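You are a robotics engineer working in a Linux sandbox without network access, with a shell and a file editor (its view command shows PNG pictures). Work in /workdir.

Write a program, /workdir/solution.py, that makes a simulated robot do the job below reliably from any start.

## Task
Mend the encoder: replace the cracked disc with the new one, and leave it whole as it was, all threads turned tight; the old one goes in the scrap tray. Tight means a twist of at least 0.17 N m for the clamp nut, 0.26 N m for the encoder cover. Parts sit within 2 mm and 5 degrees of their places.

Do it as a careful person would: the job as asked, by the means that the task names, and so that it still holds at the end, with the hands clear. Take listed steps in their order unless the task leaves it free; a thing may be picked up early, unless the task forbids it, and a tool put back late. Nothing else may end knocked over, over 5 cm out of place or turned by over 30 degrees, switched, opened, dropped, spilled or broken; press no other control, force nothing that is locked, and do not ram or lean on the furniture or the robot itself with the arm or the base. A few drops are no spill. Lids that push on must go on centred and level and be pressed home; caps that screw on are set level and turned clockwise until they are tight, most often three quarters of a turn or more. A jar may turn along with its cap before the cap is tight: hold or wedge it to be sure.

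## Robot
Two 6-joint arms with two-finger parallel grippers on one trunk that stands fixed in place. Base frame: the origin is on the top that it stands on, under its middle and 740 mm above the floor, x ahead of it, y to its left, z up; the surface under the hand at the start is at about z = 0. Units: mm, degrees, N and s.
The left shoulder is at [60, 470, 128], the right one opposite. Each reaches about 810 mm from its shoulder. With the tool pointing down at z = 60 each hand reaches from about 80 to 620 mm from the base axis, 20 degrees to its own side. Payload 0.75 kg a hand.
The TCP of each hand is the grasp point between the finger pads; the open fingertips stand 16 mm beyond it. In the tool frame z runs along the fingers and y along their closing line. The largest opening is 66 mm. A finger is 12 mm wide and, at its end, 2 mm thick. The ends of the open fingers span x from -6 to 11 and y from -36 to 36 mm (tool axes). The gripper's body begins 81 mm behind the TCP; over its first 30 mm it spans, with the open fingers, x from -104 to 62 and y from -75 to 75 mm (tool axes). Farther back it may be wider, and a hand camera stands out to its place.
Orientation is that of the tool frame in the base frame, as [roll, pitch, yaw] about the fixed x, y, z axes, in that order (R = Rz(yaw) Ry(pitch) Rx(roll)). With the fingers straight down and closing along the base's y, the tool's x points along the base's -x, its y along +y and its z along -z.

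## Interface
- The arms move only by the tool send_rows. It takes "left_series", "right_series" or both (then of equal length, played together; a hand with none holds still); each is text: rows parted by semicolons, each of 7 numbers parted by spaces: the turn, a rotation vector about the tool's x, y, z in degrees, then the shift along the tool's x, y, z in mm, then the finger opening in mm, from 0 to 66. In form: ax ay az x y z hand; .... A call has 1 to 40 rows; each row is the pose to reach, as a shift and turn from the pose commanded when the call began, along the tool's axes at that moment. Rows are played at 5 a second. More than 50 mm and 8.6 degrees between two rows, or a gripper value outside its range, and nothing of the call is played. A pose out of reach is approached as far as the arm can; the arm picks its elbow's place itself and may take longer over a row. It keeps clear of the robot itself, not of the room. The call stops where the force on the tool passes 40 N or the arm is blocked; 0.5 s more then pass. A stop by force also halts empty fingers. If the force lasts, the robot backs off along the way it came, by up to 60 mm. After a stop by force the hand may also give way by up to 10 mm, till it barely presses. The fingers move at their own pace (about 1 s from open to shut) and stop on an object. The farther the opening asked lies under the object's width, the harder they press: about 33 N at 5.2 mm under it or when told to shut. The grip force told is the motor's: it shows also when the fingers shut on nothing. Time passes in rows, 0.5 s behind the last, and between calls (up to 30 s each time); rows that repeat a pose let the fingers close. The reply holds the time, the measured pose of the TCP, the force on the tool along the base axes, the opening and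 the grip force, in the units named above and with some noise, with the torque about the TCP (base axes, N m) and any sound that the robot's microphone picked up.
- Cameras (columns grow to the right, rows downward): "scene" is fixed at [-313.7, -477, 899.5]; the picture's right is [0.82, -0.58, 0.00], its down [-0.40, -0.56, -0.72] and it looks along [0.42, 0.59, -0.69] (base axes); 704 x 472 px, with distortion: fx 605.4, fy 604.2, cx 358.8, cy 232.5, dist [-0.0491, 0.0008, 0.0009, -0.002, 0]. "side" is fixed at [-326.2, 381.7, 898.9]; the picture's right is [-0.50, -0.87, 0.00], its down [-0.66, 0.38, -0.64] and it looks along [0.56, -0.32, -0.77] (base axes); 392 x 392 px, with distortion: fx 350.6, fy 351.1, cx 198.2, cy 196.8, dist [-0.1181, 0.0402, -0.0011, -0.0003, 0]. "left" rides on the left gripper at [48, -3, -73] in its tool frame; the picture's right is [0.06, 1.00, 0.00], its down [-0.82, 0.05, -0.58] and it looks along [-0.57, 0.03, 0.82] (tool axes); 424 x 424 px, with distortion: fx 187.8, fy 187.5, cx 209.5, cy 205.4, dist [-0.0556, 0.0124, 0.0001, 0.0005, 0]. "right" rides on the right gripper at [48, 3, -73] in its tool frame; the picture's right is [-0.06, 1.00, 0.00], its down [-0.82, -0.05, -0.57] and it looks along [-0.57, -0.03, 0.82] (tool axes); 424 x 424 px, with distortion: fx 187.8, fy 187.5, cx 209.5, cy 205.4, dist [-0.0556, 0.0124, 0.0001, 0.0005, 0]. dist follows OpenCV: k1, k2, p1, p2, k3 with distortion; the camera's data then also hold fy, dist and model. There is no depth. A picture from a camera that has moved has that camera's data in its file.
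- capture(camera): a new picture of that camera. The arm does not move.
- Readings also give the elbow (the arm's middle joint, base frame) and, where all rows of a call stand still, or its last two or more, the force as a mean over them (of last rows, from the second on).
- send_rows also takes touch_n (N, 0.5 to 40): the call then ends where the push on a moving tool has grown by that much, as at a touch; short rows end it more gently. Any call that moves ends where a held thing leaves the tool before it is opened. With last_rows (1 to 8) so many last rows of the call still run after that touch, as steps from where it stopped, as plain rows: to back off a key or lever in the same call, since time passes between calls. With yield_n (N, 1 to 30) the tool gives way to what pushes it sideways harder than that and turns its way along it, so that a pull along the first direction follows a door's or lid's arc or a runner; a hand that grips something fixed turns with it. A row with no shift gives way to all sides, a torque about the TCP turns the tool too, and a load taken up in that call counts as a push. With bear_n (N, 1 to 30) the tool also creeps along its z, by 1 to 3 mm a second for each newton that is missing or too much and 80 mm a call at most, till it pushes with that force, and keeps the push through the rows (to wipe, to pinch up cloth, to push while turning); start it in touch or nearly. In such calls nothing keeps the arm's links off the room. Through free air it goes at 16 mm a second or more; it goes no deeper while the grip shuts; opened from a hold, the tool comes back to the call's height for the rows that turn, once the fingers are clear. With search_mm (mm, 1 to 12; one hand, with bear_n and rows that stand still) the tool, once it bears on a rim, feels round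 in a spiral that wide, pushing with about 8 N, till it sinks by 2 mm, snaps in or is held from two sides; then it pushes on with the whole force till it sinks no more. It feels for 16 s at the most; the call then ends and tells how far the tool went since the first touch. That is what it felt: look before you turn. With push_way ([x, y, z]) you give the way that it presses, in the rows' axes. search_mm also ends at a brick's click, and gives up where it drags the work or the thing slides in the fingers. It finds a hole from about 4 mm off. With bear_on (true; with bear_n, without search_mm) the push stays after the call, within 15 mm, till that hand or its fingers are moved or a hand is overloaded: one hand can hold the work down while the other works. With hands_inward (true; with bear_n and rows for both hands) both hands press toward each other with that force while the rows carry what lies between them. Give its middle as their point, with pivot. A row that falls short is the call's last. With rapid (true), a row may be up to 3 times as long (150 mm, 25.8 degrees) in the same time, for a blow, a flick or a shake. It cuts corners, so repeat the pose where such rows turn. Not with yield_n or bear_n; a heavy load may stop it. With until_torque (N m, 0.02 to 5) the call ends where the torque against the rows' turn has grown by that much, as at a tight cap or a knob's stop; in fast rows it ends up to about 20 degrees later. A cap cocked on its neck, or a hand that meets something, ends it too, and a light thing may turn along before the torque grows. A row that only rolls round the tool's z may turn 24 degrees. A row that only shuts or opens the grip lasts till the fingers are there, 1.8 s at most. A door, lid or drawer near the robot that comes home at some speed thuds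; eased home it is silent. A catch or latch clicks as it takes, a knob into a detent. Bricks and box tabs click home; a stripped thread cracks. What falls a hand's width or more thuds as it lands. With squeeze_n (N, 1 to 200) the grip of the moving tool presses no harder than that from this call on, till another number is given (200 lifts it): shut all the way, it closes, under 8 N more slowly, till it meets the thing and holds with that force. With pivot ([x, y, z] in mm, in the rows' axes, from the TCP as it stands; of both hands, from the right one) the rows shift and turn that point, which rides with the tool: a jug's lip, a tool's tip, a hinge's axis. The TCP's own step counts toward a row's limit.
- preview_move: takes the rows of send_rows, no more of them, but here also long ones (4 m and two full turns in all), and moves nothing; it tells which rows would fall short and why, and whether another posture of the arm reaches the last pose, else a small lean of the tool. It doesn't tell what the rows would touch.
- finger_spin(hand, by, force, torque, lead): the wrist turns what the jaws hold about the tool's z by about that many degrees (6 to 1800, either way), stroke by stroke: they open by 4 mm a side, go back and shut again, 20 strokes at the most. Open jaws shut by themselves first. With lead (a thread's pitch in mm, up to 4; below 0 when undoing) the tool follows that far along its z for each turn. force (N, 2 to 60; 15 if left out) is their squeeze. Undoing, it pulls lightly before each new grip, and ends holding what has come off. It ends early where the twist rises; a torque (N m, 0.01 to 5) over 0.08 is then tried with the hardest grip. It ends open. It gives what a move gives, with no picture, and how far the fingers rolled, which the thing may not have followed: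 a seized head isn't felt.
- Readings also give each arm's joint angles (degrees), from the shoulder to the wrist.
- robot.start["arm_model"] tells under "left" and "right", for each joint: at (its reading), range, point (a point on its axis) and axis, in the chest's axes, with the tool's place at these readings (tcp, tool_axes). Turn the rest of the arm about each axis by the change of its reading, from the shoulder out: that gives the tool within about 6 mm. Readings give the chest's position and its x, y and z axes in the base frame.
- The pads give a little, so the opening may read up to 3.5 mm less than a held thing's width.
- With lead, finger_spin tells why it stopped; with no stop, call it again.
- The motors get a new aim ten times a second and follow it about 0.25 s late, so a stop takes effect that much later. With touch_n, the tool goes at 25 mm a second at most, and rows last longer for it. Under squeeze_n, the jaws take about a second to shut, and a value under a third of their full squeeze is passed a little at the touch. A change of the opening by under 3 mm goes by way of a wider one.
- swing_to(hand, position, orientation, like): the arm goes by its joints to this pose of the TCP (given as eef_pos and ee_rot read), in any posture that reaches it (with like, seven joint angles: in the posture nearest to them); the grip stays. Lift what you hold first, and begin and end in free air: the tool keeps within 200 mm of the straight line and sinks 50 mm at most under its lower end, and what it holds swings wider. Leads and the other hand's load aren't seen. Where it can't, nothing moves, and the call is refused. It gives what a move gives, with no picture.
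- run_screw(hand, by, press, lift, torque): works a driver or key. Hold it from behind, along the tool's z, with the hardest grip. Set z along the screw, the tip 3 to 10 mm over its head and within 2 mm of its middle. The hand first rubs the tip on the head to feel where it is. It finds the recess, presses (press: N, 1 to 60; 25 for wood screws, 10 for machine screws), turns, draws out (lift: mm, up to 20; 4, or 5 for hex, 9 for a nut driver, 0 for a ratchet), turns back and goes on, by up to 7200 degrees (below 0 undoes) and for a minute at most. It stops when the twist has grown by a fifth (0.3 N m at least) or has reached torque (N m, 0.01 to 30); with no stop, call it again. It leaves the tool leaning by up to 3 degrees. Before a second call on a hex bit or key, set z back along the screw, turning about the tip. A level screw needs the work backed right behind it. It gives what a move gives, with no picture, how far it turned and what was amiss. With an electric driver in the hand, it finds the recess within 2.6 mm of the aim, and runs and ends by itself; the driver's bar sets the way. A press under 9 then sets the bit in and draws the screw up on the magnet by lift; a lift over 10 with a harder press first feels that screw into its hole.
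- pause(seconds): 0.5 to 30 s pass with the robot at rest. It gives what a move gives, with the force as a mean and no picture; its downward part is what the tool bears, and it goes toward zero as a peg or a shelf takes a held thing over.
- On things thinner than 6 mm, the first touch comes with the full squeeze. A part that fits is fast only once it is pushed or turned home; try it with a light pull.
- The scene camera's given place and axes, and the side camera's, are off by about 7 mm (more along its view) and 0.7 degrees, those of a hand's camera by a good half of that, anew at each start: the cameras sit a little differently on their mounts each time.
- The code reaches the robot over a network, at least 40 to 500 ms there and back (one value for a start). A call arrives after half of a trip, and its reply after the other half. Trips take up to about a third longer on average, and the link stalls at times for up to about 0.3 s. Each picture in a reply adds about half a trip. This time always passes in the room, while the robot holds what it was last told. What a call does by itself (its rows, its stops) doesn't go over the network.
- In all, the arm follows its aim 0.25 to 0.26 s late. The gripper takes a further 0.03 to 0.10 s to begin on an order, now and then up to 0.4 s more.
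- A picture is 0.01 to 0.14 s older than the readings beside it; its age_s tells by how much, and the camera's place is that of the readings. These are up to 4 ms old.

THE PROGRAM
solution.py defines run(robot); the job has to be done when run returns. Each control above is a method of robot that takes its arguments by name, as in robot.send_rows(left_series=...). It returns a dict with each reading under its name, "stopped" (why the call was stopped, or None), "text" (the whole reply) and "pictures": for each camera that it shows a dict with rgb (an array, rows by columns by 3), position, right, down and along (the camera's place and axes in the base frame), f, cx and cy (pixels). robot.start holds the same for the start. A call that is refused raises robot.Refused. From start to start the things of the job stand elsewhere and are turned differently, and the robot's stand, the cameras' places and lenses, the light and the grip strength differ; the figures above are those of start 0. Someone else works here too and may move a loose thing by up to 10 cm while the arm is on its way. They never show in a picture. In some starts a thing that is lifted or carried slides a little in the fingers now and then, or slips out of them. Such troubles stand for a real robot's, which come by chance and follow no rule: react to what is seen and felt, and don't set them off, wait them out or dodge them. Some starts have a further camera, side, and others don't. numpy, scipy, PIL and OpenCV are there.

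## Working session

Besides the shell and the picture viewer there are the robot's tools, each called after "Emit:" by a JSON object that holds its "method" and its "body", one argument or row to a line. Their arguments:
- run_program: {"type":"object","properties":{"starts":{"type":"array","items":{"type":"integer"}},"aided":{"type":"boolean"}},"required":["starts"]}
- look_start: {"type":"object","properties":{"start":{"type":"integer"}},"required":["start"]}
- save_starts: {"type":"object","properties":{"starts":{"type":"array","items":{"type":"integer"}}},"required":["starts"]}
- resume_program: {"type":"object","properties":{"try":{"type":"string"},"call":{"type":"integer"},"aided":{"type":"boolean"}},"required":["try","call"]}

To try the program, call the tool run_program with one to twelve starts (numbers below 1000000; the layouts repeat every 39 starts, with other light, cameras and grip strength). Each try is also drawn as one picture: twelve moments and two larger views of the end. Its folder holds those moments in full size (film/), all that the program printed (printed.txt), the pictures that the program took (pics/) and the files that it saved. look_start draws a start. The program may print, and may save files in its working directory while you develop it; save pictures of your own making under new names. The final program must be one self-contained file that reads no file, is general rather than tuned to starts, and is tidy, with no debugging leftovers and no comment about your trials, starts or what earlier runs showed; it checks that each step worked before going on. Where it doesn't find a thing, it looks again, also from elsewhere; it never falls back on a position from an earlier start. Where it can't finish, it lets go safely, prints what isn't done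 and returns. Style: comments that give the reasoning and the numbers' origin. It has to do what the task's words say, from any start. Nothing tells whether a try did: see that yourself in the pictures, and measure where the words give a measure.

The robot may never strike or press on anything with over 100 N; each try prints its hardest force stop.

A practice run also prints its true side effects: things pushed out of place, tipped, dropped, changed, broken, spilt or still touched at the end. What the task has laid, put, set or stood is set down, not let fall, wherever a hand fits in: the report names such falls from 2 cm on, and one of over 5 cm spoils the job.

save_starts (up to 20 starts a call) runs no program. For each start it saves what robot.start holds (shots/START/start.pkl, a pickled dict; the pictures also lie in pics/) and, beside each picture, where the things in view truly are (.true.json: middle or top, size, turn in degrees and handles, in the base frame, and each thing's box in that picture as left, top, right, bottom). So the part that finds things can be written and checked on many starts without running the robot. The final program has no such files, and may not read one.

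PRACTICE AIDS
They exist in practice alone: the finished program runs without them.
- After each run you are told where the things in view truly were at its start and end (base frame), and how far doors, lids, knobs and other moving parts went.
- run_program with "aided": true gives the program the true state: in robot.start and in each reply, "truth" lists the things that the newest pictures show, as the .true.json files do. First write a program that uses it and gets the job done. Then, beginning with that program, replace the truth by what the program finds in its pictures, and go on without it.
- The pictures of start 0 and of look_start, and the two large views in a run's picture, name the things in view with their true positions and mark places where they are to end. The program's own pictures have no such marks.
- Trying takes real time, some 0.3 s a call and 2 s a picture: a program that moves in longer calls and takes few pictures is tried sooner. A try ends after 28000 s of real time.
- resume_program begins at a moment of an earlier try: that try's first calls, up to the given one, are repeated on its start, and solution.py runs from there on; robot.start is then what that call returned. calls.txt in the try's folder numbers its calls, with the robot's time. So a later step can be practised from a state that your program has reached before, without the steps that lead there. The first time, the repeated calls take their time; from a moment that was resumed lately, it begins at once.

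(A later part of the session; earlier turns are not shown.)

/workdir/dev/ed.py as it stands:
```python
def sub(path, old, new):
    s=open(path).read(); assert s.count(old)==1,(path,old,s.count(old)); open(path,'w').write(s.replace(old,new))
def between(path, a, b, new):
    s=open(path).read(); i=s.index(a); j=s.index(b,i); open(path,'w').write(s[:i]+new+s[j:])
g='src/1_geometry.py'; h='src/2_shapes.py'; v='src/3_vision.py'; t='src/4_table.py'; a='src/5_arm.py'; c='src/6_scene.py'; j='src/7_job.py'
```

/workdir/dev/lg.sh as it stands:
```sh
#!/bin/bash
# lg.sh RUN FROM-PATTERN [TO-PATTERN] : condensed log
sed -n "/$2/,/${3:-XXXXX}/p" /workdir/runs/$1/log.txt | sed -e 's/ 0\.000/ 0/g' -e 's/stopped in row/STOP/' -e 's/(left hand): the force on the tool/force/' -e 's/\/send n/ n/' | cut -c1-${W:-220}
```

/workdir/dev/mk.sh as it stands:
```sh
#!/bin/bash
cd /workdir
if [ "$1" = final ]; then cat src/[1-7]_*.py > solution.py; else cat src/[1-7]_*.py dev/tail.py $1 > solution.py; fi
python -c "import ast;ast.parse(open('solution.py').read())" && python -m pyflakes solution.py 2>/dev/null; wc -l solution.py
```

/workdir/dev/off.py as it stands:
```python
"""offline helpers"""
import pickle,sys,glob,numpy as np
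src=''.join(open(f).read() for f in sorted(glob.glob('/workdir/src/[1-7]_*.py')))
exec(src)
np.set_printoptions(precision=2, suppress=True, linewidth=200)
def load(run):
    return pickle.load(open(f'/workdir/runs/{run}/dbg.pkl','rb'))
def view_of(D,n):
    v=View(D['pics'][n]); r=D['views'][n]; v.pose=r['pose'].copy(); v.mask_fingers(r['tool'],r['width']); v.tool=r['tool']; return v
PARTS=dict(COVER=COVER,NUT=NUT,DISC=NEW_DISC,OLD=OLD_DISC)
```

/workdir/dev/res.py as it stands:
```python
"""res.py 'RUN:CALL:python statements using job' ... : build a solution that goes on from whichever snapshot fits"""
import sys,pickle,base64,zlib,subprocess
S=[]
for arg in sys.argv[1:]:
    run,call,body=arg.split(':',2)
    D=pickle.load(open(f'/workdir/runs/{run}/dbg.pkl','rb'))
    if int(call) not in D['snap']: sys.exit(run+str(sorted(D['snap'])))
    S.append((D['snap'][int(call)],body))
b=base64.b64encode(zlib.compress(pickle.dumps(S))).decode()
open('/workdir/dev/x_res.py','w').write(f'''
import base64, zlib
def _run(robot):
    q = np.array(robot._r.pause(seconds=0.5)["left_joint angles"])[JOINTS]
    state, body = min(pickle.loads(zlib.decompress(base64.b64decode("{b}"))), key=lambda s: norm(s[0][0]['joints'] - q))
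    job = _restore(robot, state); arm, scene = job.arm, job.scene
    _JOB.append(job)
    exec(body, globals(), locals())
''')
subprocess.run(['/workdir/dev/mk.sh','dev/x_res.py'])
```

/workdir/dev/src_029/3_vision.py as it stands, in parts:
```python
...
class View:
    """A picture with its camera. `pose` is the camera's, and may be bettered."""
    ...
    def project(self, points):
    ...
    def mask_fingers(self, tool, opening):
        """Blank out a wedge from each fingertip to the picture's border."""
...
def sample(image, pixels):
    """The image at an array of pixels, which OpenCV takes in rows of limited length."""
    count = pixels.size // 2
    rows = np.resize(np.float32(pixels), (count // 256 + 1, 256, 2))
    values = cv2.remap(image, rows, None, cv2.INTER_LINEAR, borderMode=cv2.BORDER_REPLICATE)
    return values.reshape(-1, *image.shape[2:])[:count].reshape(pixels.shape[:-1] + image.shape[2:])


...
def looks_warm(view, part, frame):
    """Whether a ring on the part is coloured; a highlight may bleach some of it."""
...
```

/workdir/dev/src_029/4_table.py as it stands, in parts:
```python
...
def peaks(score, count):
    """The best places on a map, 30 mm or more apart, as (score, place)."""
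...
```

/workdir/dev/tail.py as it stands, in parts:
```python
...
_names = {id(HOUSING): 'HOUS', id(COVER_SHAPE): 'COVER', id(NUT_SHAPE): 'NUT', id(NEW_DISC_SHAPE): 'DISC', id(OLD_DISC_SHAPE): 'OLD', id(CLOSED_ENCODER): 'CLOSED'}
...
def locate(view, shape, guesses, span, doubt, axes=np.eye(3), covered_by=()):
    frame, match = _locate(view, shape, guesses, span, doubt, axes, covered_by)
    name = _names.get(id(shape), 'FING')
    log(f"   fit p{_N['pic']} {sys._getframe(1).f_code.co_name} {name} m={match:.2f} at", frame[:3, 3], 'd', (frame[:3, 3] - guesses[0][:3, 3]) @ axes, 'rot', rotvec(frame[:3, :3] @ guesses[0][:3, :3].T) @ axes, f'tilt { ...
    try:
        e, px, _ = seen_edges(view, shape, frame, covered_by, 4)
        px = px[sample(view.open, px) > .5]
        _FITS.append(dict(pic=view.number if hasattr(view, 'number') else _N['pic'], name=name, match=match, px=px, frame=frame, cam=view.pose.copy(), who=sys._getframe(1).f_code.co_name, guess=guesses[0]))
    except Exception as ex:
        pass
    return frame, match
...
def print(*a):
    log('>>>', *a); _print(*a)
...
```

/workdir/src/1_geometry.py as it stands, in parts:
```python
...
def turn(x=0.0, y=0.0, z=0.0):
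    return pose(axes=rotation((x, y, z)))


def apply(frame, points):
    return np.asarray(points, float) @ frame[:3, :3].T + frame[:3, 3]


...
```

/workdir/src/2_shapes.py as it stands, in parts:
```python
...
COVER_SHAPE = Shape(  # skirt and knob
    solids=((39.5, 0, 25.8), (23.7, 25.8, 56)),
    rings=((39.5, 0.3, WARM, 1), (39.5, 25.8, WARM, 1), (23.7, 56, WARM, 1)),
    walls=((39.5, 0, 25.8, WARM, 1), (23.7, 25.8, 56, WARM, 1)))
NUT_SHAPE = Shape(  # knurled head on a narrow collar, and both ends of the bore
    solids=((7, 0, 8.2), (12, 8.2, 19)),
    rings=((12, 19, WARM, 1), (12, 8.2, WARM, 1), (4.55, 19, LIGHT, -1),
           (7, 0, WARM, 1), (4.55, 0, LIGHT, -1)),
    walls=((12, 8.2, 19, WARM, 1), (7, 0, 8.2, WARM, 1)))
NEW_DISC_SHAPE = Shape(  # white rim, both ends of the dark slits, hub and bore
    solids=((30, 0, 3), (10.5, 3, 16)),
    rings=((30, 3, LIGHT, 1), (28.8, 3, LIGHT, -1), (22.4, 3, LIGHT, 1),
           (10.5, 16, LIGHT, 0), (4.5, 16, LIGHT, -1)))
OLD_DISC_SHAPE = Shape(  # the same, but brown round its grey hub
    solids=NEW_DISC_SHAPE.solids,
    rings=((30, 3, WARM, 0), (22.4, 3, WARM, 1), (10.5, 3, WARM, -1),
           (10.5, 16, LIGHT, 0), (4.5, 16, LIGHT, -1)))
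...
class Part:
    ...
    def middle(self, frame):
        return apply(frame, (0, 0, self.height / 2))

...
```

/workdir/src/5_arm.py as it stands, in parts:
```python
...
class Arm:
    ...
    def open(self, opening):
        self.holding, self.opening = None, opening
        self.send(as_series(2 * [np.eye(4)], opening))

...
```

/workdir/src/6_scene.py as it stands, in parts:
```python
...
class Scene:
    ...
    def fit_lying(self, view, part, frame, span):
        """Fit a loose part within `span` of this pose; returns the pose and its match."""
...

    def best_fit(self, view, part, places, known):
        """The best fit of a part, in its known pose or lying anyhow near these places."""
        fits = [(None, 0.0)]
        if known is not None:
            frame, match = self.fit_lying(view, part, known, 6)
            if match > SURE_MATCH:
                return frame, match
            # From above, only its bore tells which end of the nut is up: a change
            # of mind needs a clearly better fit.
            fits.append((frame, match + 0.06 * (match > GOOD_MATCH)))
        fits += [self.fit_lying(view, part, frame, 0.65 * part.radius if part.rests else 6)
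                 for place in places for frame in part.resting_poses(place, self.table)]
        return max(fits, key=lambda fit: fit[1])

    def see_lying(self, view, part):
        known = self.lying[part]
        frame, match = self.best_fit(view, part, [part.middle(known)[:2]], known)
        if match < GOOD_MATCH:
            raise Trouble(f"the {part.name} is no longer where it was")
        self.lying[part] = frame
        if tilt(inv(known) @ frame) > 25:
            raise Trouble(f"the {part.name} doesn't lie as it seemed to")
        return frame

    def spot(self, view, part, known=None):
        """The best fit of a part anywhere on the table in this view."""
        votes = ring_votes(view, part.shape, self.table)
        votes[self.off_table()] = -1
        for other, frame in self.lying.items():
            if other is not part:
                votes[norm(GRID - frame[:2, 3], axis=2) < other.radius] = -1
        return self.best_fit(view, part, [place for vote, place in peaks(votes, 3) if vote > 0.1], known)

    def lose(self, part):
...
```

Emit:
{"method": "resume_program", "body": {
  "try": "runs/032_start9",
  "call": 58,
  "aided": true
}}

```text
start 9: the program ran to its end; ended at 166 s after 17 calls; force stops 0; side effects: none; picture: runs/033_start9/film.png
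truly, at the start (base frame, mm): new disc middle [-6.0, 344.0, 8.0], turned 3.0 degrees; encoder cover middle [175.0, 140.0, 82.0], turned -90.0 degrees; encoder scrap top [215.0, -90.0, 4.0], turned -90.0 degrees; leaflet middle [417.0, 233.0, 133.0], turned -102.0 degrees; card tray left back ear middle [234.0, -558.0, 2.0], turned to 0.0 degrees (shut 90.0, open 0.0); card tray left inner wall middle [145.0, -488.0, 2.0], turned to 0.0 degrees (shut 90.0, open 0.0); leaflet middle [474.0, -680.0, 133.0], turned -90.0 degrees; card tray left wall top middle [145.0, -520.0, 2.0], turned to 0.0 degrees (shut 90.0, open 0.0); card tray left outer wall middle [145.0, -552.0, 2.0], turned to 0.0 degrees (shut 90.0, open 0.0); card tray back wall middle [236.0, -680.0, 2.0], turned to 0.0 degrees (shut 90.0, open 0.0); disc carrier middle [69.0, 358.0, 11.0], turned -58.0 degrees; card tray middle [145.0, -680.0, 2.0], turned -90.0 degrees; blue impeller middle [50.0, -320.0, 23.0], turned -79.0 degrees; red impeller middle [320.0, -770.0, 23.0], turned -90.0 degrees
truly, at the end (base frame, mm): new disc middle [-6.0, 344.0, 8.0], turned 3.0 degrees; clamp nut middle [175.0, 140.0, 93.0], turned -90.0 degrees; encoder cover middle [328.0, 416.0, 34.0], turned 21.0 degrees; cracked disc middle [175.0, 140.0, 76.0], turned -90.0 degrees; encoder scrap top [215.0, -90.0, 4.0], turned -90.0 degrees; leaflet middle [417.0, 232.0, 133.0], turned -103.0 degrees; disc carrier middle [69.0, 358.0, 11.0], turned -58.0 degrees; card tray left back ear middle [234.0, -558.0, 2.0], turned to 0.0 degrees (shut 90.0, open 0.0); card tray left inner wall middle [145.0, -488.0, 2.0], turned to 0.0 degrees (shut 90.0, open 0.0); leaflet middle [474.0, -680.0, 133.0], turned -90.0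 degrees; card tray left wall top middle [145.0, -520.0, 2.0], turned to 0.0 degrees (shut 90.0, open 0.0); card tray left outer wall middle [145.0, -552.0, 2.0], turned to 0.0 degrees (shut 90.0, open 0.0); blue plug middle [80.0, 708.0, 7.0], turned 1.0 degrees; card tray back wall middle [236.0, -680.0, 2.0], turned to 0.0 degrees (shut 90.0, open 0.0); card tray middle [145.0, -680.0, 2.0], turned -90.0 degrees; blue impeller middle [50.0, -320.0, 23.0], turned -79.0 degrees
truly, parts that move: card tray left back ear turns from 90 (shut) to 0 (open) degrees: 0 at the start, 0 to 0 on the way, 0 at the end; card tray left inner wall turns from 90 (shut) to 0 (open) degrees: 0 at the start, 0 to 0 on the way, 0 at the end; card tray left wall top turns from 90 (shut) to 0 (open) degrees: 0 at the start, 0 to 0 on the way, 0 at the end; card tray left outer wall turns from 90 (shut) to 0 (open) degrees: 0 at the start, 0 to 0 on the way, 0 at the end; card tray back wall turns from 90 (shut) to 0 (open) degrees: 0 at the start, 0 to 0 on the way, 0 at the end
fit[1])
  File "solution.py", line 446, in <genexpr>
    return max((refine(view, shape, scan(view, shape, guess, span, axes, covered_by),
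                                    ~~~~^^^^^^^^^^^^^^^^^^^^^^^^^^^^^^^^^^^^^^^^^^^^
  File "solution.py", line 383, in scan
    fall = np.maximum(signed(sample_layers(view, edges, pixels - across)
                             ~~~~~~~~~~~~~^^^^^^^^^^^^^^^^^^^^^^^^^^^^^^
  File "solution.py", line 351, in sample_layers
    values[own] = sample(layer, pixels[own])
                  ~~~~~~^^^^^^^^^^^^^^^^^^^^
  File "solution.py", line 341, in sample
    values = cv2.remap(image, rows, None, cv2.INTER_LINEAR, borderMode=cv2.BORDER_REPLICATE)
cv2.error: OpenCV(4.12.0) /io/opencv/modules/imgproc/src/imgwarp.cpp:1713: error: (-215:Assertion failed) dst.cols < SHRT_MAX && dst.rows < SHRT_MAX && src.cols < SHRT_MAX && src.rows < SHRT_MAX in function 'remap'


calls 16 pics 6 time 165.6 cpu 25
```

Emit:
{"method": "resume_program", "body": {
  "try": "runs/032_start6",
  "call": 139,
  "aided": true
}}

```text
start 6: the program ran to its end; ended at 424 s after 58 calls; force stops 0; side effects: encoder cover on the floor; picture: runs/034_start6/film.png
truly, at the start (base frame, mm): new disc middle [190.0, 371.0, 17.0], turned 167.0 degrees; encoder cover middle [175.0, 140.0, 82.0], turned -90.0 degrees; encoder scrap top [215.0, -90.0, 4.0], turned -90.0 degrees; card tray left back ear middle [234.0, -558.0, 2.0], turned to 0.0 degrees (shut 90.0, open 0.0); disc carrier middle [217.0, 393.0, 11.0], turned -64.0 degrees; card tray left inner wall middle [145.0, -488.0, 2.0], turned to 0.0 degrees (shut 90.0, open 0.0); leaflet middle [474.0, -680.0, 133.0], turned -90.0 degrees; card tray left wall top middle [145.0, -520.0, 2.0], turned to 0.0 degrees (shut 90.0, open 0.0); card tray left outer wall middle [145.0, -552.0, 2.0], turned to 0.0 degrees (shut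 90.0, open 0.0); card tray back wall middle [236.0, -680.0, 2.0], turned to 0.0 degrees (shut 90.0, open 0.0); card tray middle [145.0, -680.0, 2.0], turned -90.0 degrees; blue impeller middle [50.0, -320.0, 23.0], turned -79.0 degrees; red impeller middle [320.0, -770.0, 23.0], turned -90.0 degrees; leaflet middle [401.0, 87.0, 133.0], turned -95.0 degrees
truly, at the end (base frame, mm): new disc middle [190.0, 371.0, 17.0], turned 167.0 degrees; clamp nut middle [147.0, 261.0, 10.0], turned 41.0 degrees; encoder cover middle [-508.0, 81.0, -706.0], turned -55.0 degrees; cracked disc middle [175.0, 140.0, 76.0], turned -90.0 degrees; encoder scrap top [215.0, -90.0, 4.0], turned -90.0 degrees; disc carrier middle [217.0, 393.0, 11.0], turned -64.0 degrees; leaflet middle [402.0, 87.0, 133.0], turned -95.0 degrees; card tray left back ear middle [234.0, -558.0, 2.0], turned to 0.0 degrees (shut 90.0, open 0.0); card tray left inner wall middle [145.0, -488.0, 2.0], turned to 0.0 degrees (shut 90.0, open 0.0); scrap tray middle [215.0, -90.0, 12.0], turned -90.0 degrees; leaflet middle [474.0, -680.0, 133.0], turned -90.0 degrees; card tray left wall top middle [145.0, -520.0, 2.0], turned to 0.0 degrees (shut 90.0, open 0.0); card tray left outer wall middle [145.0, -552.0, 2.0], turned to 0.0 degrees (shut 90.0, open 0.0); card tray back wall middle [236.0, -680.0, 2.0], turned to 0.0 degrees (shut 90.0, open 0.0); card tray middle [145.0, -680.0, 2.0], turned -90.0 degrees; blue impeller middle [50.0, -320.0, 23.0], turned -79.0 degrees
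truly, parts that move: card tray left back ear turns from 90 (shut) to 0 (open) degrees: 0 at the start, 0 to 0 on the way, 0 at the end; card tray left inner wall turns from 90 (shut) to 0 (open) degrees: 0 at the start, 0 to 0 on the way, 0 at the end; card tray left wall top turns from 90 (shut) to 0 (open) degrees: 0 at the start, 0 to 0 on the way, 0 at the end; card tray left outer wall turns from 90 (shut) to 0 (open) degrees: 0 at the start, 0 to 0 on the way, 0 at the end; card tray back wall turns from 90 (shut) to 0 (open) degrees: 0 at the start, 0 to 0 on the way, 0 at the end
Mishap: the clamp nut is no longer where it was.
True
calls 57 pics 13 time 423.5 cpu 7
```

```bash
cd /workdir && W=230 dev/lg.sh 033_start9 '===' | head -40; echo; W=200 dev/lg.sh 034_start6 '===' | grep -v "move miss" | head -70
```

```text
=== fetch cover (call 0)
   truth new disc [-6.0, 344.0, 8.0] tilt 0 yaw 3.0
   truth encoder cover [328.0, 416.0, 34.0] tilt 118 yaw 21.0
   truth disc carrier [69.0, 358.0, 11.0] tilt 0 yaw -58.0
c1 t111.1 fetch/open n2 [0.000 0 0 0 0 0 63.400]  [322.3, 415.9, 167.3] q6 -0.3 F [3.4, -1.4, 1.3] Mz 0.04 w 66.0 0.1  
   truth scrap tray [215.0, -90.0, 12.0] tilt 0 yaw -90.0
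c2 t115.4 move/go n18 [-2.443 0.400 58.865 90.639 -295.208 5.790 63.400]  [178.0, 149.9, 165.7] q6 0.5 F [-1.3, 3.6, -1.9] Mz -0.03 w 66.0 0.1  
      move miss [3.83 1.15 3.12] tilt 1.00 within 6.0
   truth clamp nut [175.0, 140.0, 93.0] tilt 0 yaw -90.0
   truth cracked disc [175.0, 140.0, 76.0] tilt 0 yaw -90.0
   fit p1 see_encoder HOUS m=1.00 at [180.25 136.74  -0.75] d [ 0.27 -2.17 -0.88] rot [-0.12 -0.28  0.13] tilt 0.3
   fit p1 measure_height COVER m=0.01 at [180.14 136.4   57.96] d [0.   0.01 0.02] rot [-0.01  0.   -0.  ] tilt 0.3
      height cover 58.70 False
   spot p1 cover ('0.32', array([235.27, -86.62,  -1.31]), array([-0., -0.,  1.])) [(0.4, 90, array([221., -60.])), (0.4, 90, array([221., -60.])), (0.4, 90, array([221., -60.])), (0.39, 90, array([199., -59.]))]
c4 t123.4 move/go n11 [0.999 -0.755 -40.717 -4.337 1.433 -3.599 63.400]  [178.6, 145.1, 168.3] q6 40.4 F [-1.4, 2.5, -0.2] Mz -0.08 w 66.0 0.1  
      move miss [-0.74 -0.48  0.46] tilt 0.06 within 6.0
   fit p2 see_encoder HOUS m=1.00 at [180.79 136.69  -0.44] d [0.37 0.42 0.32] rot [ 0.01 -0.25  0.11] tilt 0.3
   fit p2 measure_height COVER m=0.06 at [180.91 136.45  52.44] d [-0.06  0.02 -5.82] rot [-0.04  0.02 -0.  ] tilt 0.2
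      height cover 58.70 False
   spot p2 cover False [(0.24, 0, array([177., 140.]))]
c6 t128.9 move/go n22 [0.713 -0.440 15.387 100.681 182.792 -123.128 63.400]  [180.9, 350.2, 292.5] q6 -0.1 F [-0.7, -1.3, -3.4] Mz 0.08 w 66.0 0.0  
      move miss [ 2.51  0.25 -0.41] tilt 0.97 within 6.0
   spot p3 cover ('0.88', array([336.44, 388.86,  44.33]), array([ 0.  ,  0.88, -0.47])) [(0.98, 117, array([336., 389.])), (0.98, 117, array([336., 389.])), (0.98, 117, array([337., 389.])), (0.98, 117, array([336., 389.]))]
c8 t137.1 move/go n15 [-0.084 0.943 -28.563 -76.777 136.580 126.381 63.400]  [330.1, 391.5, 168.4] q6 -0.4 F [-1.7, -0.3, -1.0] Mz 0.03 w 66.0 0.1  
      move miss [-1.45  0.31 -0.26] tilt 0.55 within 6.0
   spot p4 cover ('0.88', array([336.82, 389.31,  46.07]), array([-0.02,  0.88, -0.48])) [(0.98, 118, array([337., 389.]))]
=== turn_up cover (call 9)
=== pick_up cover  (call 9)
c11 t140.0 travel/roll n8 [0 0 146.416 0 0 -0.000 63.4]  [330.2, 392.0, 168.1] q6 -146.2 F [-0.9, -0.9, -0.2] Mz 0.08 w 66.0 0.0  
c12 t145.9 move/go n26 [-38.103 -30.657 -70.759 8.416 -64.262 -3.310 63.400]  [320.3, 455.8, 171.0] q6 -128.9 F [3.2, 0.9, 0.3] Mz -0.13 w 66.0 0.1  
      move miss [-0.96  1.26 -1.39] tilt 0.71 within 6.0
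c13 t148.8 move/go n11 [0.999 -0.377 -0.126 74.547 -17.774 79.663 63.400]  [320.5, 454.1, 63.4] q6 -146.8 F [0.5, 1.2, 1.7] Mz -0.09 w 66.0 0.1  
      move miss [-0.57  0.9   0.24] tilt 0.37 within 6.0
   fit p5 fit_lying FING m=0.93 at [336.88 391.53  49.01] d [0.07 2.21 2.94] rot [0.46 0.01 0.04] tilt 117.9
      others [(0.94, 117, array([337., 391.])), (0.94, 117, array([337., 391.])), (0.93, 117, array([337., 391.]))]
c15 t165.6 lower/go n18 [0.528 0.740 0.105 0.824 0.336 41.128 63.400] {'touch_n': 8} [328.4, 426.2, 34.7] q6 -149.5 F [0.1, 0.8, 2.5] Mz -0.1 w 66.0 0.1  
   fit p6 fit_lying FING m=0.77 at [336.42 391.78  48.93] d [-0.47  0.25 -0.08] rot [ 0.84  0.01 -0.59] tilt 117.1
      others [(0.25, 0, array([349., 394.])), (0.25, 89, array([318., 417.]))]
>>> fit[1])
  File "solution.py", line 446, in <genexpr>

=== fetch clamp nut (call 0)
   truth new disc [190.0, 371.0, 17.0] tilt 12 yaw 167.0
   truth clamp nut [184.0, 225.0, 11.0] tilt 58 yaw -125.0
   truth encoder cover [-508.0, 81.0, -706.0] tilt 118 yaw -55.0
   truth cracked disc [175.0, 140.0, 76.0] tilt 0 yaw -90.0
   truth disc carrier [217.0, 393.0, 11.0] tilt 0 yaw -64.0
   truth scrap tray [215.0, -90.0, 12.0] tilt 0 yaw -90.0
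c1 t306.0 fetch/open n2 [0.000 0 0 0 0 0 40.000]  [185.0, 238.4, 169.2] q6 -0.9 F [0.7, -3.6, 1.0] Mz 0.04 w 39.8 0.1  
c2 t308.4 move/go n7 [-0.532 0.195 6.936 -80.945 -45.433 -2.754 40.000]  [183.5, 149.7, 168.2] q6 0.1 F [-1.2, 5.1, -1.9] Mz -0.07 w 39.8 0.1  
   fit p1 see_encoder HOUS m=0.97 at [184.58 137.39  -0.34] d [ 0.03 -1.51 -0.72] rot [-0.08 -0.29  0.12] tilt 0.3
   fit p1 measure_height NUT m=0.04 at [184.31 137.02  92.79] d [ 0.01 -0.02  1.44] rot [ 0.01  0.   -0.  ] tilt 0.3
      height clamp nut 91.70 False
   spot p1 clamp nut ('0.74', array([190.83, 215.25,   4.43]), array([0.22, 0.82, 0.52])) [(0.84, 58, array([191., 215.])), (0.61, 90, array([190., 213.])), (0.56, 90, array([190., 213.])), (0.46, 58,
=== turn_up clamp nut (call 3)
=== pick_up clamp nut  (call 3)
c5 t312.6 travel/roll n5 [0 0 93.834 0 0 -0.000 40]  [183.8, 148.8, 168.7] q6 -93.1 F [-0.6, 2.7, -1.8] Mz 0.03 w 39.8 0.1  
c6 t317.9 move/go n22 [-13.690 -28.784 -57.018 40.711 -100.601 6.537 40.000]  [190.5, 254.2, 166.2] q6 -76.8 F [3.4, -2.5, 1.0] Mz -0.09 w 39.8 0.1  
c7 t321.5 move/go n13 [1.060 0.089 0.078 50.981 2.990 98.875 40.000]  [190.3, 253.4, 59.1] q6 -93.6 F [1.1, 1.1, 3.2] Mz 0.01 w 39.8 0.0  
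   fit p2 fit_lying FING m=0.82 at [193.78 216.06   9.76] d [2.94 0.82 5.34] rot [ 0.37 -0.1   0.41] tilt 58.2
      others [(0.81, 58, array([194., 216.])), (0.74, 58, array([197., 215.])), (0.58, 58, array([187., 215.]))]
c9 t324.4 move/go n4 [-1.436 -0.052 0.270 -7.766 6.119 -10.974 40.000]  [191.8, 253.6, 64.9] q6 -91.8 F [-0.3, 1.6, -2.8] Mz 0.04 w 39.8 0.0  
c10 t329.4 lower/go n19 [1.248 0.591 -0.485 6.027 -3.780 49.825 40.000] {'touch_n': 8} [185.7, 233.1, 25.7] q6 -97.6 F [0.4, 0.0, 1.5] Mz -0.09 w 39.8 0.0  
   fit p3 fit_lying FING m=0.92 at [192.35 216.31   8.93] d [-1.42  0.25 -0.84] rot [-0.04  0.04 -5.6 ] tilt 58.2
      others [(0.91, 58, array([192., 216.])), (0.84, 58, array([198., 215.])), (0.53, 58, array([187., 218.]))]
c12 t333.0 move/go n5 [3.994 -0.173 1.615 -2.417 6.777 -2.728 40.000]  [186.5, 231.8, 25.9] q6 -99.3 F [-2.3, 1.9, 0.0] Mz 0.07 w 39.8 0.1  
   truth clamp nut [183.0, 225.0, 11.0] tilt 58 yaw -125.0
c13 t334.9 pick_up/close_on n3 [0.000 0 0 0 0 0 0]  [186.8, 231.9, 25.9] q6 -99.3 F [-3.3, 0.3, -0.7] Mz 0.11 w 23.7 32.6  
=== lift clamp nut [-3.8   0.   21.47] (call 13)
   truth clamp nut [184.0, 225.0, 36.0] tilt 58 yaw -125.0
c14 t337.2 lift/go n7 [-0.493 -0.032 0.412 -14.958 -3.356 -24.130 0]  [188.2, 231.9, 50.2] q6 -93.3 F [0.0, 0.6, -3.0] Mz 0.01 w 23.7 32.9  
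   truth clamp nut [186.0, 225.0, 155.0] tilt 58 yaw -125.0
c15 t340.8 move/go n13 [-0.274 0.774 0.136 -54.104 -13.265 -104.824 0]  [190.0, 233.8, 167.7] q6 -74.9 F [0.7, 1.4, -3.9] Mz 0.02 w 23.7 33.3  
      in hand p4 clamp nut True [-3.74 -0.16 22.66] [ -0.04 -29.79  -0.  ] 0.72 0.76 0.69 0.50 0.82 0.48 0.61 0.44 0.43 0.77 0.81 0.81 0.56 0.81
=== set_aside clamp nut (call 16)
=== set_down clamp nut [158.   258.    -0.69] 70 -0.0 (call 17)
   truth clamp nut [183.0, 224.0, 158.0] tilt 27 yaw 2.0
c18 t344.1 travel/roll n6 [0 0 -112.871 0 0 -0.000 0.0]  [189.8, 233.9, 169.6] q6 37.5 F [1.7, -1.8, -1.9] Mz -0.12 w 23.7 33.1  
   truth clamp nut [147.0, 261.0, 158.0] tilt 1 yaw -8.0
c19 t347.4 move/go n12 [-24.357 14.853 -5.413 28.717 34.198 -5.581 0]  [159.0, 266.2, 171.9] q6 46.5 F [-1.0, 2.6, -2.0] Mz -0.06 w 23.7 33.3  
   truth clamp nut [145.0, 260.0, 54.0] tilt 1 yaw -9.0
c20 t350.1 move/go n9 [-0.200 0.620 0.355 -51.712 -0.299 93.373 0]  [156.8, 264.8, 68.8] q6 38.6 F [0.7, -0.2, 1.6] Mz 0.0 w 23.7 33.1  
      in hand p5 clamp nut True [-1.45 -0.16 17.86] [ -0.04 -29.94   0.  ] 1.00 0.96 0.97 0.53 0.88 0.36 0.58 0.23 0.42 0.17 0.25 0.36 0.27 0.33
   truth clamp nut [143.0, 260.0, 48.0] tilt 1 yaw -9.0
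c22 t352.5 move/go n3 [0.337 0.300 -0.020 -3.915 1.423 4.951 0]  [154.6, 265.5, 63.0] q6 37.2 F [0.9, -1.2, 1.3] Mz 0.02 w 23.7 33.0  
   truth clamp nut [144.0, 261.0, 10.0] tilt 0 yaw -9.0
c23 t356.9 lower/go n25 [0.496 -0.073 -0.311 -32.539 -1.709 49.312 0] {'touch_n': 8} [155.5, 266.1, 24.2] q6 32.9 F [0.0, -0.6, 0.5] Mz -0.02 w 23.7 33.4 STOP 17 force changed by as much as was asked;
c24 t358.3 lower/go n10 [-0.246 -0.511 -0.077 -10.426 -1.423 17.164 0] {'touch_n': 8} [155.4, 266.3, 24.2] q6 33.0 F [0.1, -1.3, -0.6] Mz 0.03 w 23.7 33.2 STOP 3 force changed by as much as was asked;
   truth clamp nut [144.0, 262.0, 10.0] tilt 0 yaw -9.0
c25 t360.1 lower/go n10 [-0.031 -0.604 -0.255 -11.780 -1.088 16.295 0] {'touch_n': 14} [155.3, 266.4, 24.1] q6 32.9 F [-1.2, 0.9, 0.1] Mz -0.01 w 23.7 32.6 STOP 4 force changed by as much as was asked
c26 t361.6 let_go/open n2 [0.000 0 0 0 0 0 40.000]  [156.3, 266.2, 23.9] q6 33.6 F [2.5, -2.3, -1.4] Mz -0.01 w 39.7 0.1  
c27 t363.9 let_go/go n7 [1.290 -1.460 -0.249 -1.057 -2.134 -53.761 40.000]  [181.1, 267.4, 65.9] q6 35.1 F [-0.7, -0.4, -2.8] Mz 0.0 w 39.7 0.0  
   fit p6 fit_lying FING m=0.62 at [157.12 259.     4.44] d [0.73 0.34 5.14] rot [-0.03 -0.06 -0.  ] tilt 0.1
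      others [(0.62, 0, array([157., 259.])), (0.38, 179, array([156., 259.])), (0.3, 90, array([167., 264.]))]
>>> Mishap: the clamp nut is no longer where it was.
=== back_off (call 28)
c29 t366.7 back_off/open n2 [0.000 0 0 0 0 0 55.700]  [181.7, 267.0, 66.8] q6 35.1 F [-1.0, 0.0, -2.6] Mz -0.05 w 55.7 0.0  
c30 t369.0 back_off/go n7 [0.350 -0.688 0.418 24.482 -0.457 -42.630 55.700]  [185.0, 268.2, 115.0] q6 39.1 F [-0.8, -0.3, -2.7] Mz 0.01 w 55.7 0.0  
c31 t371.2 back_off/go n6 [0.263 -0.907 -0.101 29.986 0.960 -52.498 55.700]  [185.8, 268.7, 175.4] q6 43.7 F [-0.3, 0.8, -3.8] Mz -0.02 w 55.7 0.2  
=== fetch clamp nut (call 31)
c32 t372.7 fetch/open n2 [0.000 0 0 0 0 0 40.000]  [185.9, 268.6, 175.7] q6 43.7 F [-0.2, 0.0, -2.2] Mz -0.02 w 39.7 0.1  
c33 t378.6 move/go n25 [-19.926 -24.094 68.800 26.375 6.074 24.288 40.000]  [151.9, 269.5, 171.3] q6 0.9 F [0.7, -3.2, 1.2] Mz 0.08 w 39.7 0.0  
   spot p7 clamp nut ('0.25', array([150.4 , 269.92,  11.45]), array([ 0.36, -0.93, -0.  ])) [(0.58, 0, array([154., 259.])), (0.58, 0, array([154., 259.])), (0.58, 179, array([154., 259.])), (0.37, 5
c35 t383.0 move/go n11 [0.255 1.214 -40.095 -0.832 0.089 4.316 40.000]  [150.3, 269.9, 167.2] q6 39.7 F [0.8, -1.1, 1.3] Mz -0.05 w 39.7 0.0  
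   spot p8 clamp nut ('1.00', array([154.2 , 258.8 ,  -1.72]), array([-0., -0.,  1.])) [(1.0, 0, array([154., 259.]))]
=== pick_up clamp nut  (call 36)
c38 t385.8 travel/roll n4 [0 0 79.566 0 0 -0.000 40]  [150.4, 269.7, 166.4] q6 -39.1 F [-1.5, -0.8, 1.7] Mz 0.02 w 39.7 0.1  
c39 t388.4 move/go n8 [0.315 0.411 1.544 -3.073 -1.426 108.984 40.000]  [149.4, 271.4, 58.1] q6 -40.3 F [-0.8, 0.7, 1.8] Mz 0.1 w 39.7 0.1  
   fit p9 fit_lying FING m=0.66 at [153.38 258.73  -0.34] d [-0.82 -0.07  1.38] rot [-0.09  0.07  0.  ] tilt 0.1
      others [(0.65, 0, array([153., 259.])), (0.47, 58, array([145., 251.])), (0.46, 58, array([152., 246.]))]
c41 t394.1 lower/go n18 [0.136 -0.185 -0.340 -2.181 -0.709 42.815 40.000] {'touch_n': 8} [148.1, 270.4, 17.0] q6 -40.0 F [0.2, 0.1, 2.1] Mz -0.09 w 39.7 0.0  
```

```bash
cd /workdir && cat > /tmp/e.py <<'E'
exec(open('dev/ed.py').read())
sub(c,'''    def best_fit(self, view, part, places, known):
        """The best fit of a part, in its known pose or lying anyhow near these places."""''','''    def best_fit(self, view, part, known, places, span):
        """The best fit of a part, in its known pose or lying anyhow near these places."""''')
sub(c,'''self.fit_lying(view, part, frame, 0.65 * part.radius if part.rests else 6)''','''self.fit_lying(view, part, frame, span)''')
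sub(c,'''self.best_fit(view, part, [part.middle(known)[:2]], known)''','''self.best_fit(view, part, known, [part.middle(known)[:2]], 6)''')
sub(c,'''        return self.best_fit(view, part, [place for vote, place in peaks(votes, 3) if vote > 0.1], known)
''','''        # The rings of a toppled part vote for a place up to 2/3 of its radius off.
        return self.best_fit(view, part, known, [place for vote, place in peaks(votes, 3) if vote > 0.1],
                             0.65 * part.radius if part.rests else 6)
''')
sub('dev/tail.py',"name = _names.get(id(shape), 'FING')","name = _names.get(id(shape)) or {NUT_SHAPE.rings: 'NUT', COVER_SHAPE.rings: 'COVER', NEW_DISC_SHAPE.rings: 'DISC', OLD_DISC_SHAPE.rings: 'OLD'}.get(shape.rings, 'FING')")
E
python /tmp/e.py; cat > dev/r6.py <<'E'
exec(open('dev/off.py').read())
C=pickle.load(open('/tmp/nutcases.pkl','rb'))
D=load('034_start6')
for n in 6,7,9:
    f=[x for x in D['fits'] if x['pic']==n][0]; C.append(dict(run='034',pic=n,tilt=0,frame=f['frame'],match=f['match'],picture=D['pics'][n],rec=D['views'][n]))
def vo(c):
    v=View(c['picture']); r=c['rec']; v.pose=r['pose'].copy(); v.mask_fingers(r['tool'],r['width']); return v
R=[]
for c in C:
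    if c['match']<.5: continue
    v=vo(c); row=[]
    for k in .35,.42,.47,.5:
        ring=[apply(c['frame']@turn(z=a),(k*24,0,13.6)) for a in range(0,360,10)]; px=v.project(np.array(ring)); l,w=(sample(x,px) for x in v.layers); row.append(np.percentile(w/(l+10),85))
    R.append(row)
    if min(row)<.6: print(c['run'],c['pic'],c['tilt'],np.array(row))
print(np.percentile(R,[0,2,5,50],axis=0))
E
python dev/r6.py; python dev/show.py 034_start6 6 7 8 9 -z 4 -b 90 -c 4
```

```text
029_start31 29 0 [0.51 0.71 0.67 0.6 ]
029_start35 29 0 [0.71 0.75 0.7  0.59]
029_start35 48 0 [0.56 0.72 0.67 0.59]
032_start1 78 0 [0.47 0.53 0.55 0.56]
034 6 0 [0.06 0.09 0.33 0.4 ]
034 7 0 [0.27 0.31 0.36 0.36]
[[0.06 0.09 0.33 0.36]
 [0.49 0.63 0.62 0.58]
 [0.74 0.79 0.75 0.69]
 [1.08 1.05 1.03 0.99]]
```

View /tmp/m.png

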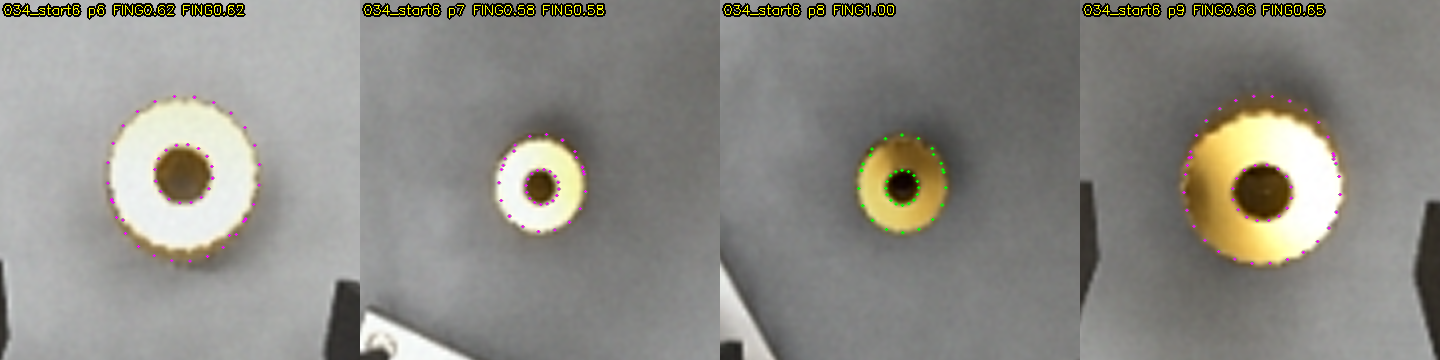

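```bash
cd /workdir && cat > /tmp/e.py <<'E'
exec(open('dev/ed.py').read())
between(v,'def looks_warm','    light, warm =','''def looks_warm(view, part, frame):
    """Whether rings on the part are coloured. Glare may bleach all the nut's face, but not its bore."""
    radii, z = (part.width * np.array([0.1, 0.35]), part.waist) if part.threaded else ([17], 3)
    pixels = view.project(np.array([apply(frame @ turn(z=angle), (radius, 0, z))
                                    for radius in radii for angle in range(0, 360, 10)]))
''')
E
python /tmp/e.py; N='print(job.attempt(job.take_off, NUT))'; C='print(job.attempt(job.take_off, COVER))'
python dev/res.py "032_start6:139:$N" "032_start30:143:$N" "032_start20:423:$N" "032_start1:201:$N" "032_start13:148:$N" "032_start1:119:$C" "032_start9:58:$C" "032_start24:117:$C" "032_start30:72:$C"
```

```text
1757 solution.py
```

Emit:
{"method": "resume_program", "body": {
  "try": "runs/032_start9",
  "call": 58,
  "aided": true
}}

```text
start 9: the program ran to its end; ended at 228 s after 55 calls; force stops 0; side effects: none; picture: runs/035_start9/film.png
truly, at the start (base frame, mm): new disc middle [-6.0, 344.0, 8.0], turned 3.0 degrees; encoder cover middle [175.0, 140.0, 82.0], turned -90.0 degrees; encoder scrap top [215.0, -90.0, 4.0], turned -90.0 degrees; leaflet middle [417.0, 233.0, 133.0], turned -102.0 degrees; card tray left back ear middle [234.0, -558.0, 2.0], turned to 0.0 degrees (shut 90.0, open 0.0); card tray left inner wall middle [145.0, -488.0, 2.0], turned to 0.0 degrees (shut 90.0, open 0.0); leaflet middle [474.0, -680.0, 133.0], turned -90.0 degrees; card tray left wall top middle [145.0, -520.0, 2.0], turned to 0.0 degrees (shut 90.0, open 0.0); card tray left outer wall middle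 [145.0, -552.0, 2.0], turned to 0.0 degrees (shut 90.0, open 0.0); card tray back wall middle [236.0, -680.0, 2.0], turned to 0.0 degrees (shut 90.0, open 0.0); disc carrier middle [69.0, 358.0, 11.0], turned -58.0 degrees; card tray middle [145.0, -680.0, 2.0], turned -90.0 degrees; blue impeller middle [50.0, -320.0, 23.0], turned -79.0 degrees; red impeller middle [320.0, -770.0, 23.0], turned -90.0 degrees
truly, at the end (base frame, mm): new disc middle [-6.0, 344.0, 8.0], turned 3.0 degrees; clamp nut middle [175.0, 140.0, 93.0], turned -90.0 degrees; encoder cover middle [199.0, 289.0, 28.0], turned 91.0 degrees; cracked disc middle [175.0, 140.0, 76.0], turned -90.0 degrees; encoder scrap top [215.0, -90.0, 4.0], turned -90.0 degrees; disc carrier middle [69.0, 358.0, 11.0], turned -58.0 degrees; leaflet middle [417.0, 232.0, 133.0], turned -103.0 degrees; card tray left back ear middle [234.0, -558.0, 2.0], turned to 0.0 degrees (shut 90.0, open 0.0); card tray left inner wall middle [145.0, -488.0, 2.0], turned to 0.0 degrees (shut 90.0, open 0.0); leaflet middle [474.0, -680.0, 133.0], turned -90.0 degrees; card tray left wall top middle [145.0, -520.0, 2.0], turned to 0.0 degrees (shut 90.0, open 0.0); card tray left outer wall middle [145.0, -552.0, 2.0], turned to 0.0 degrees (shut 90.0, open 0.0); scrap tray middle [215.0, -90.0, 12.0], turned -90.0 degrees; card tray back wall middle [236.0, -680.0, 2.0], turned to 0.0 degrees (shut 90.0, open 0.0); card tray middle [145.0, -680.0, 2.0], turned -90.0 degrees; blue impeller middle [50.0, -320.0, 23.0], turned -79.0 degrees
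truly, parts that move: card tray left back ear turns from 90 (shut) to 0 (open) degrees: 0 at the start, 0 to 0 on the way, 0 at the end; card tray left inner wall turns from 90 (shut) to 0 (open) degrees: 0 at the start, 0 to 0 on the way, 0 at the end; card tray left wall top turns from 90 (shut) to 0 (open) degrees: 0 at the start, 0 to 0 on the way, 0 at the end; card tray left outer wall turns from 90 (shut) to 0 (open) degrees: 0 at the start, 0 to 0 on the way, 0 at the end; card tray back wall turns from 90 (shut) to 0 (open) degrees: 0 at the start, 0 to 0 on the way, 0 at the end
True
calls 54 pics 14 time 227.3 cpu 15
```

Emit:
{"method": "resume_program", "body": {
  "try": "runs/032_start1",
  "call": 119,
  "aided": true
}}

```text
start 1: the program ran to its end; ended at 307 s after 50 calls; force stops 0; side effects: none; picture: runs/036_start1/film.png
truly, at the start (base frame, mm): new disc middle [222.0, 56.0, 13.0], turned -78.0 degrees; encoder cover middle [175.0, 140.0, 82.0], turned -90.0 degrees; encoder scrap top [215.0, -90.0, 4.0], turned -90.0 degrees; leaflet middle [439.0, 228.0, 133.0], turned -98.0 degrees; disc carrier middle [145.0, 340.0, 11.0], turned -90.0 degrees; card tray left back ear middle [234.0, -558.0, 2.0], turned to 0.0 degrees (shut 90.0, open 0.0); card tray left inner wall middle [145.0, -488.0, 2.0], turned to 0.0 degrees (shut 90.0, open 0.0); leaflet middle [474.0, -680.0, 133.0], turned -90.0 degrees; card tray left wall top middle [145.0, -520.0, 2.0], turned to 0.0 degrees (shut 90.0, open 0.0); card tray left outer wall middle [145.0, -552.0, 2.0], turned to 0.0 degrees (shut 90.0, open 0.0); card tray back wall middle [236.0, -680.0, 2.0], turned to 0.0 degrees (shut 90.0, open 0.0); card tray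 middle [145.0, -680.0, 2.0], turned -90.0 degrees; blue impeller middle [50.0, -320.0, 23.0], turned -79.0 degrees; red impeller middle [320.0, -770.0, 23.0], turned -90.0 degrees; scrap tray middle [215.0, -90.0, 12.0], turned -90.0 degrees
truly, at the end (base frame, mm): new disc middle [222.0, 56.0, 13.0], turned -78.0 degrees; clamp nut middle [175.0, 140.0, 93.0], turned -90.0 degrees; encoder cover middle [53.0, 231.0, 28.0], turned 50.0 degrees; cracked disc middle [175.0, 140.0, 76.0], turned -90.0 degrees; encoder scrap top [215.0, -90.0, 4.0], turned -90.0 degrees; disc carrier middle [145.0, 340.0, 11.0], turned -90.0 degrees; card tray left back ear middle [234.0, -558.0, 2.0], turned to 0.0 degrees (shut 90.0, open 0.0); card tray left inner wall middle [145.0, -488.0, 2.0], turned to 0.0 degrees (shut 90.0, open 0.0); leaflet middle [474.0, -680.0, 133.0], turned -90.0 degrees; card tray left wall top middle [145.0, -520.0, 2.0], turned to 0.0 degrees (shut 90.0, open 0.0); card tray left outer wall middle [145.0, -552.0, 2.0], turned to 0.0 degrees (shut 90.0, open 0.0); scrap tray middle [215.0, -90.0, 12.0], turned -90.0 degrees; card tray back wall middle [236.0, -680.0, 2.0], turned to 0.0 degrees (shut 90.0, open 0.0); card tray middle [145.0, -680.0, 2.0], turned -90.0 degrees; leaflet middle [483.0, 227.0, 133.0], turned -91.0 degrees; blue impeller middle [50.0, -320.0, 23.0], turned -79.0 degrees
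truly, parts that move: card tray left back ear turns from 90 (shut) to 0 (open) degrees: 0 at the start, 0 to 0 on the way, 0 at the end; card tray left inner wall turns from 90 (shut) to 0 (open) degrees: 0 at the start, 0 to 0 on the way, 0 at the end; card tray left wall top turns from 90 (shut) to 0 (open) degrees: 0 at the start, 0 to 0 on the way, 0 at the end; card tray left outer wall turns from 90 (shut) to 0 (open) degrees: 0 at the start, 0 to 0 on the way, 0 at the end; card tray back wall turns from 90 (shut) to 0 (open) degrees: 0 at the start, 0 to 0 on the way, 0 at the end
True
calls 49 pics 11 time 306.5 cpu 16
```

Emit:
{"method": "resume_program", "body": {
  "try": "runs/032_start30",
  "call": 72,
  "aided": true
}}

```text
start 30: the program ran to its end; ended at 210 s after 556 calls; force stops 0; side effects: none; picture: runs/037_start30/film.png
truly, at the start (base frame, mm): new disc middle [133.0, 244.0, 8.0], turned -52.0 degrees; encoder cover middle [175.0, 140.0, 82.0], turned -90.0 degrees; encoder scrap top [215.0, -90.0, 4.0], turned -90.0 degrees; leaflet middle [383.0, 230.0, 133.0], turned -91.0 degrees; card tray left back ear middle [234.0, -558.0, 2.0], turned to 0.0 degrees (shut 90.0, open 0.0); disc carrier middle [207.0, 288.0, 11.0], turned -111.0 degrees; card tray left inner wall middle [145.0, -488.0, 2.0], turned to 0.0 degrees (shut 90.0, open 0.0); leaflet middle [474.0, -680.0, 133.0], turned -90.0 degrees; card tray left wall top middle [145.0, -520.0, 2.0], turned to 0.0 degrees (shut 90.0, open 0.0); card tray left outer wall middle [145.0, -552.0, 2.0], turned to 0.0 degrees (shut 90.0, open 0.0); card tray back wall middle [236.0, -680.0, 2.0], turned to 0.0 degrees (shut 90.0, open 0.0); card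 tray middle [145.0, -680.0, 2.0], turned -90.0 degrees; card tray left front ear middle [56.0, -558.0, 2.0], turned to 0.0 degrees (shut 90.0, open 0.0); blue impeller middle [50.0, -320.0, 23.0], turned -79.0 degrees; red impeller middle [320.0, -770.0, 23.0], turned -90.0 degrees
truly, at the end (base frame, mm): new disc middle [133.0, 244.0, 8.0], turned -52.0 degrees; clamp nut middle [175.0, 140.0, 93.0], turned -90.0 degrees; encoder cover middle [171.0, 364.0, 34.0], turned 94.0 degrees; cracked disc middle [175.0, 140.0, 76.0], turned -90.0 degrees; encoder scrap top [215.0, -90.0, 4.0], turned -90.0 degrees; disc carrier middle [207.0, 288.0, 11.0], turned -112.0 degrees; leaflet middle [383.0, 230.0, 133.0], turned -91.0 degrees; card tray left back ear middle [234.0, -558.0, 2.0], turned to 0.0 degrees (shut 90.0, open 0.0); card tray left inner wall middle [145.0, -488.0, 2.0], turned to 0.0 degrees (shut 90.0, open 0.0); leaflet middle [474.0, -680.0, 133.0], turned -90.0 degrees; card tray left wall top middle [145.0, -520.0, 2.0], turned to 0.0 degrees (shut 90.0, open 0.0); card tray left outer wall middle [145.0, -552.0, 2.0], turned to 0.0 degrees (shut 90.0, open 0.0); card tray back wall middle [236.0, -680.0, 2.0], turned to 0.0 degrees (shut 90.0, open 0.0); card tray middle [145.0, -680.0, 2.0], turned -90.0 degrees; card tray left front ear middle [56.0, -558.0, 2.0], turned to 0.0 degrees (shut 90.0, open 0.0); blue impeller middle [50.0, -320.0, 23.0], turned -79.0 degrees
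truly, parts that move: card tray left back ear turns from 90 (shut) to 0 (open) degrees: 0 at the start, 0 to 0 on the way, 0 at the end; card tray left inner wall turns from 90 (shut) to 0 (open) degrees: 0 at the start, 0 to 0 on the way, 0 at the end; card tray left wall top turns from 90 (shut) to 0 (open) degrees: 0 at the start, 0 to 0 on the way, 0 at the end; card tray left outer wall turns from 90 (shut) to 0 (open) degrees: 0 at the start, 0 to 0 on the way, 0 at the end; card tray back wall turns from 90 (shut) to 0 (open) degrees: 0 at the start, 0 to 0 on the way, 0 at the end; card tray left front ear turns from 90 (shut) to 0 (open) degrees: 0 at the start, 0 to 0 on the way, 0 at the end
Mishap: the hand can't get at the cover.
Mishap: the hand can't get at the cover.
Mishap: the hand can't get at the cover.
Mishap: the hand can't get at the cover.
Mishap: the hand can't get at the cover.
Mishap: the hand can't get at the cover.
Mishap: the hand can't get at the cover.
Mishap: the hand can't get at the cover.
False
calls 555 pics 8 time 204.4 cpu 19
```

Emit:
{"method": "resume_program", "body": {
  "try": "runs/032_start13",
  "call": 148,
  "aided": true
}}

```text
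start 13: the program ran to its end; ended at 281 s after 20 calls; force stops 0; side effects: encoder cover on the floor; encoder nut is still touched; picture: runs/038_start13/film.png
truly, at the start (base frame, mm): new disc middle [173.0, 290.0, 12.0], turned 76.0 degrees; encoder cover middle [175.0, 140.0, 82.0], turned -90.0 degrees; encoder scrap top [215.0, -90.0, 4.0], turned -90.0 degrees; leaflet middle [458.0, 267.0, 133.0], turned -92.0 degrees; card tray left back ear middle [234.0, -558.0, 2.0], turned to 0.0 degrees (shut 90.0, open 0.0); disc carrier middle [149.0, 347.0, 11.0], turned -74.0 degrees; card tray left inner wall middle [145.0, -488.0, 2.0], turned to 0.0 degrees (shut 90.0, open 0.0); leaflet middle [474.0, -680.0, 133.0], turned -90.0 degrees; card tray left wall top middle [145.0, -520.0, 2.0], turned to 0.0 degrees (shut 90.0, open 0.0); card tray left outer wall middle [145.0, -552.0, 2.0], turned to 0.0 degrees (shut 90.0, open 0.0); card tray back wall middle [236.0, -680.0, 2.0], turned to 0.0 degrees (shut 90.0, open 0.0); card tray middle [145.0, -680.0, 2.0], turned -90.0 degrees; blue impeller middle [50.0, -320.0, 23.0], turned -79.0 degrees; red impeller middle [320.0, -770.0, 23.0], turned -90.0 degrees
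truly, at the end (base frame, mm): new disc middle [173.0, 290.0, 12.0], turned 76.0 degrees; clamp nut middle [255.0, 104.0, 162.0], turned -71.0 degrees; encoder cover middle [192.0, -65.0, -706.0], turned -103.0 degrees; cracked disc middle [175.0, 140.0, 76.0], turned -90.0 degrees; encoder scrap top [215.0, -90.0, 4.0], turned -90.0 degrees; scrap tray middle [215.0, -90.0, 12.0], turned -90.0 degrees; leaflet middle [458.0, 267.0, 133.0], turned -92.0 degrees; disc carrier middle [149.0, 347.0, 11.0], turned -74.0 degrees; card tray left back ear middle [234.0, -558.0, 2.0], turned to 0.0 degrees (shut 90.0, open 0.0); card tray left inner wall middle [145.0, -488.0, 2.0], turned to 0.0 degrees (shut 90.0, open 0.0); leaflet middle [474.0, -680.0, 133.0], turned -90.0 degrees; card tray left wall top middle [145.0, -520.0, 2.0], turned to 0.0 degrees (shut 90.0, open 0.0); card tray left outer wall middle [145.0, -552.0, 2.0], turned to 0.0 degrees (shut 90.0, open 0.0); card tray back wall middle [236.0, -680.0, 2.0], turned to 0.0 degrees (shut 90.0, open 0.0); card tray middle [145.0, -680.0, 2.0], turned -90.0 degrees; blue impeller middle [50.0, -320.0, 23.0], turned -79.0 degrees
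truly, parts that move: card tray left back ear turns from 90 (shut) to 0 (open) degrees: 0 at the start, 0 to 0 on the way, 0 at the end; card tray left inner wall turns from 90 (shut) to 0 (open) degrees: 0 at the start, 0 to 0 on the way, 0 at the end; card tray left wall top turns from 90 (shut) to 0 (open) degrees: 0 at the start, 0 to 0 on the way, 0 at the end; card tray left outer wall turns from 90 (shut) to 0 (open) degrees: 0 at the start, 0 to 0 on the way, 0 at the end; card tray back wall turns from 90 (shut) to 0 (open) degrees: 0 at the start, 0 to 0 on the way, 0 at the end
Mishap: there is no room for the clamp nut.
Mishap: there is no room for the clamp nut.
Mishap: there is no room for the clamp nut.
Mishap: there is no room for the clamp nut.
Mishap: there is no room for the clamp nut.
Mishap: there is no room for the clamp nut.
Mishap: there is no room for the clamp nut.
Mishap: there is no room for the clamp nut.
False
calls 19 pics 5 time 281.2 cpu 8
```

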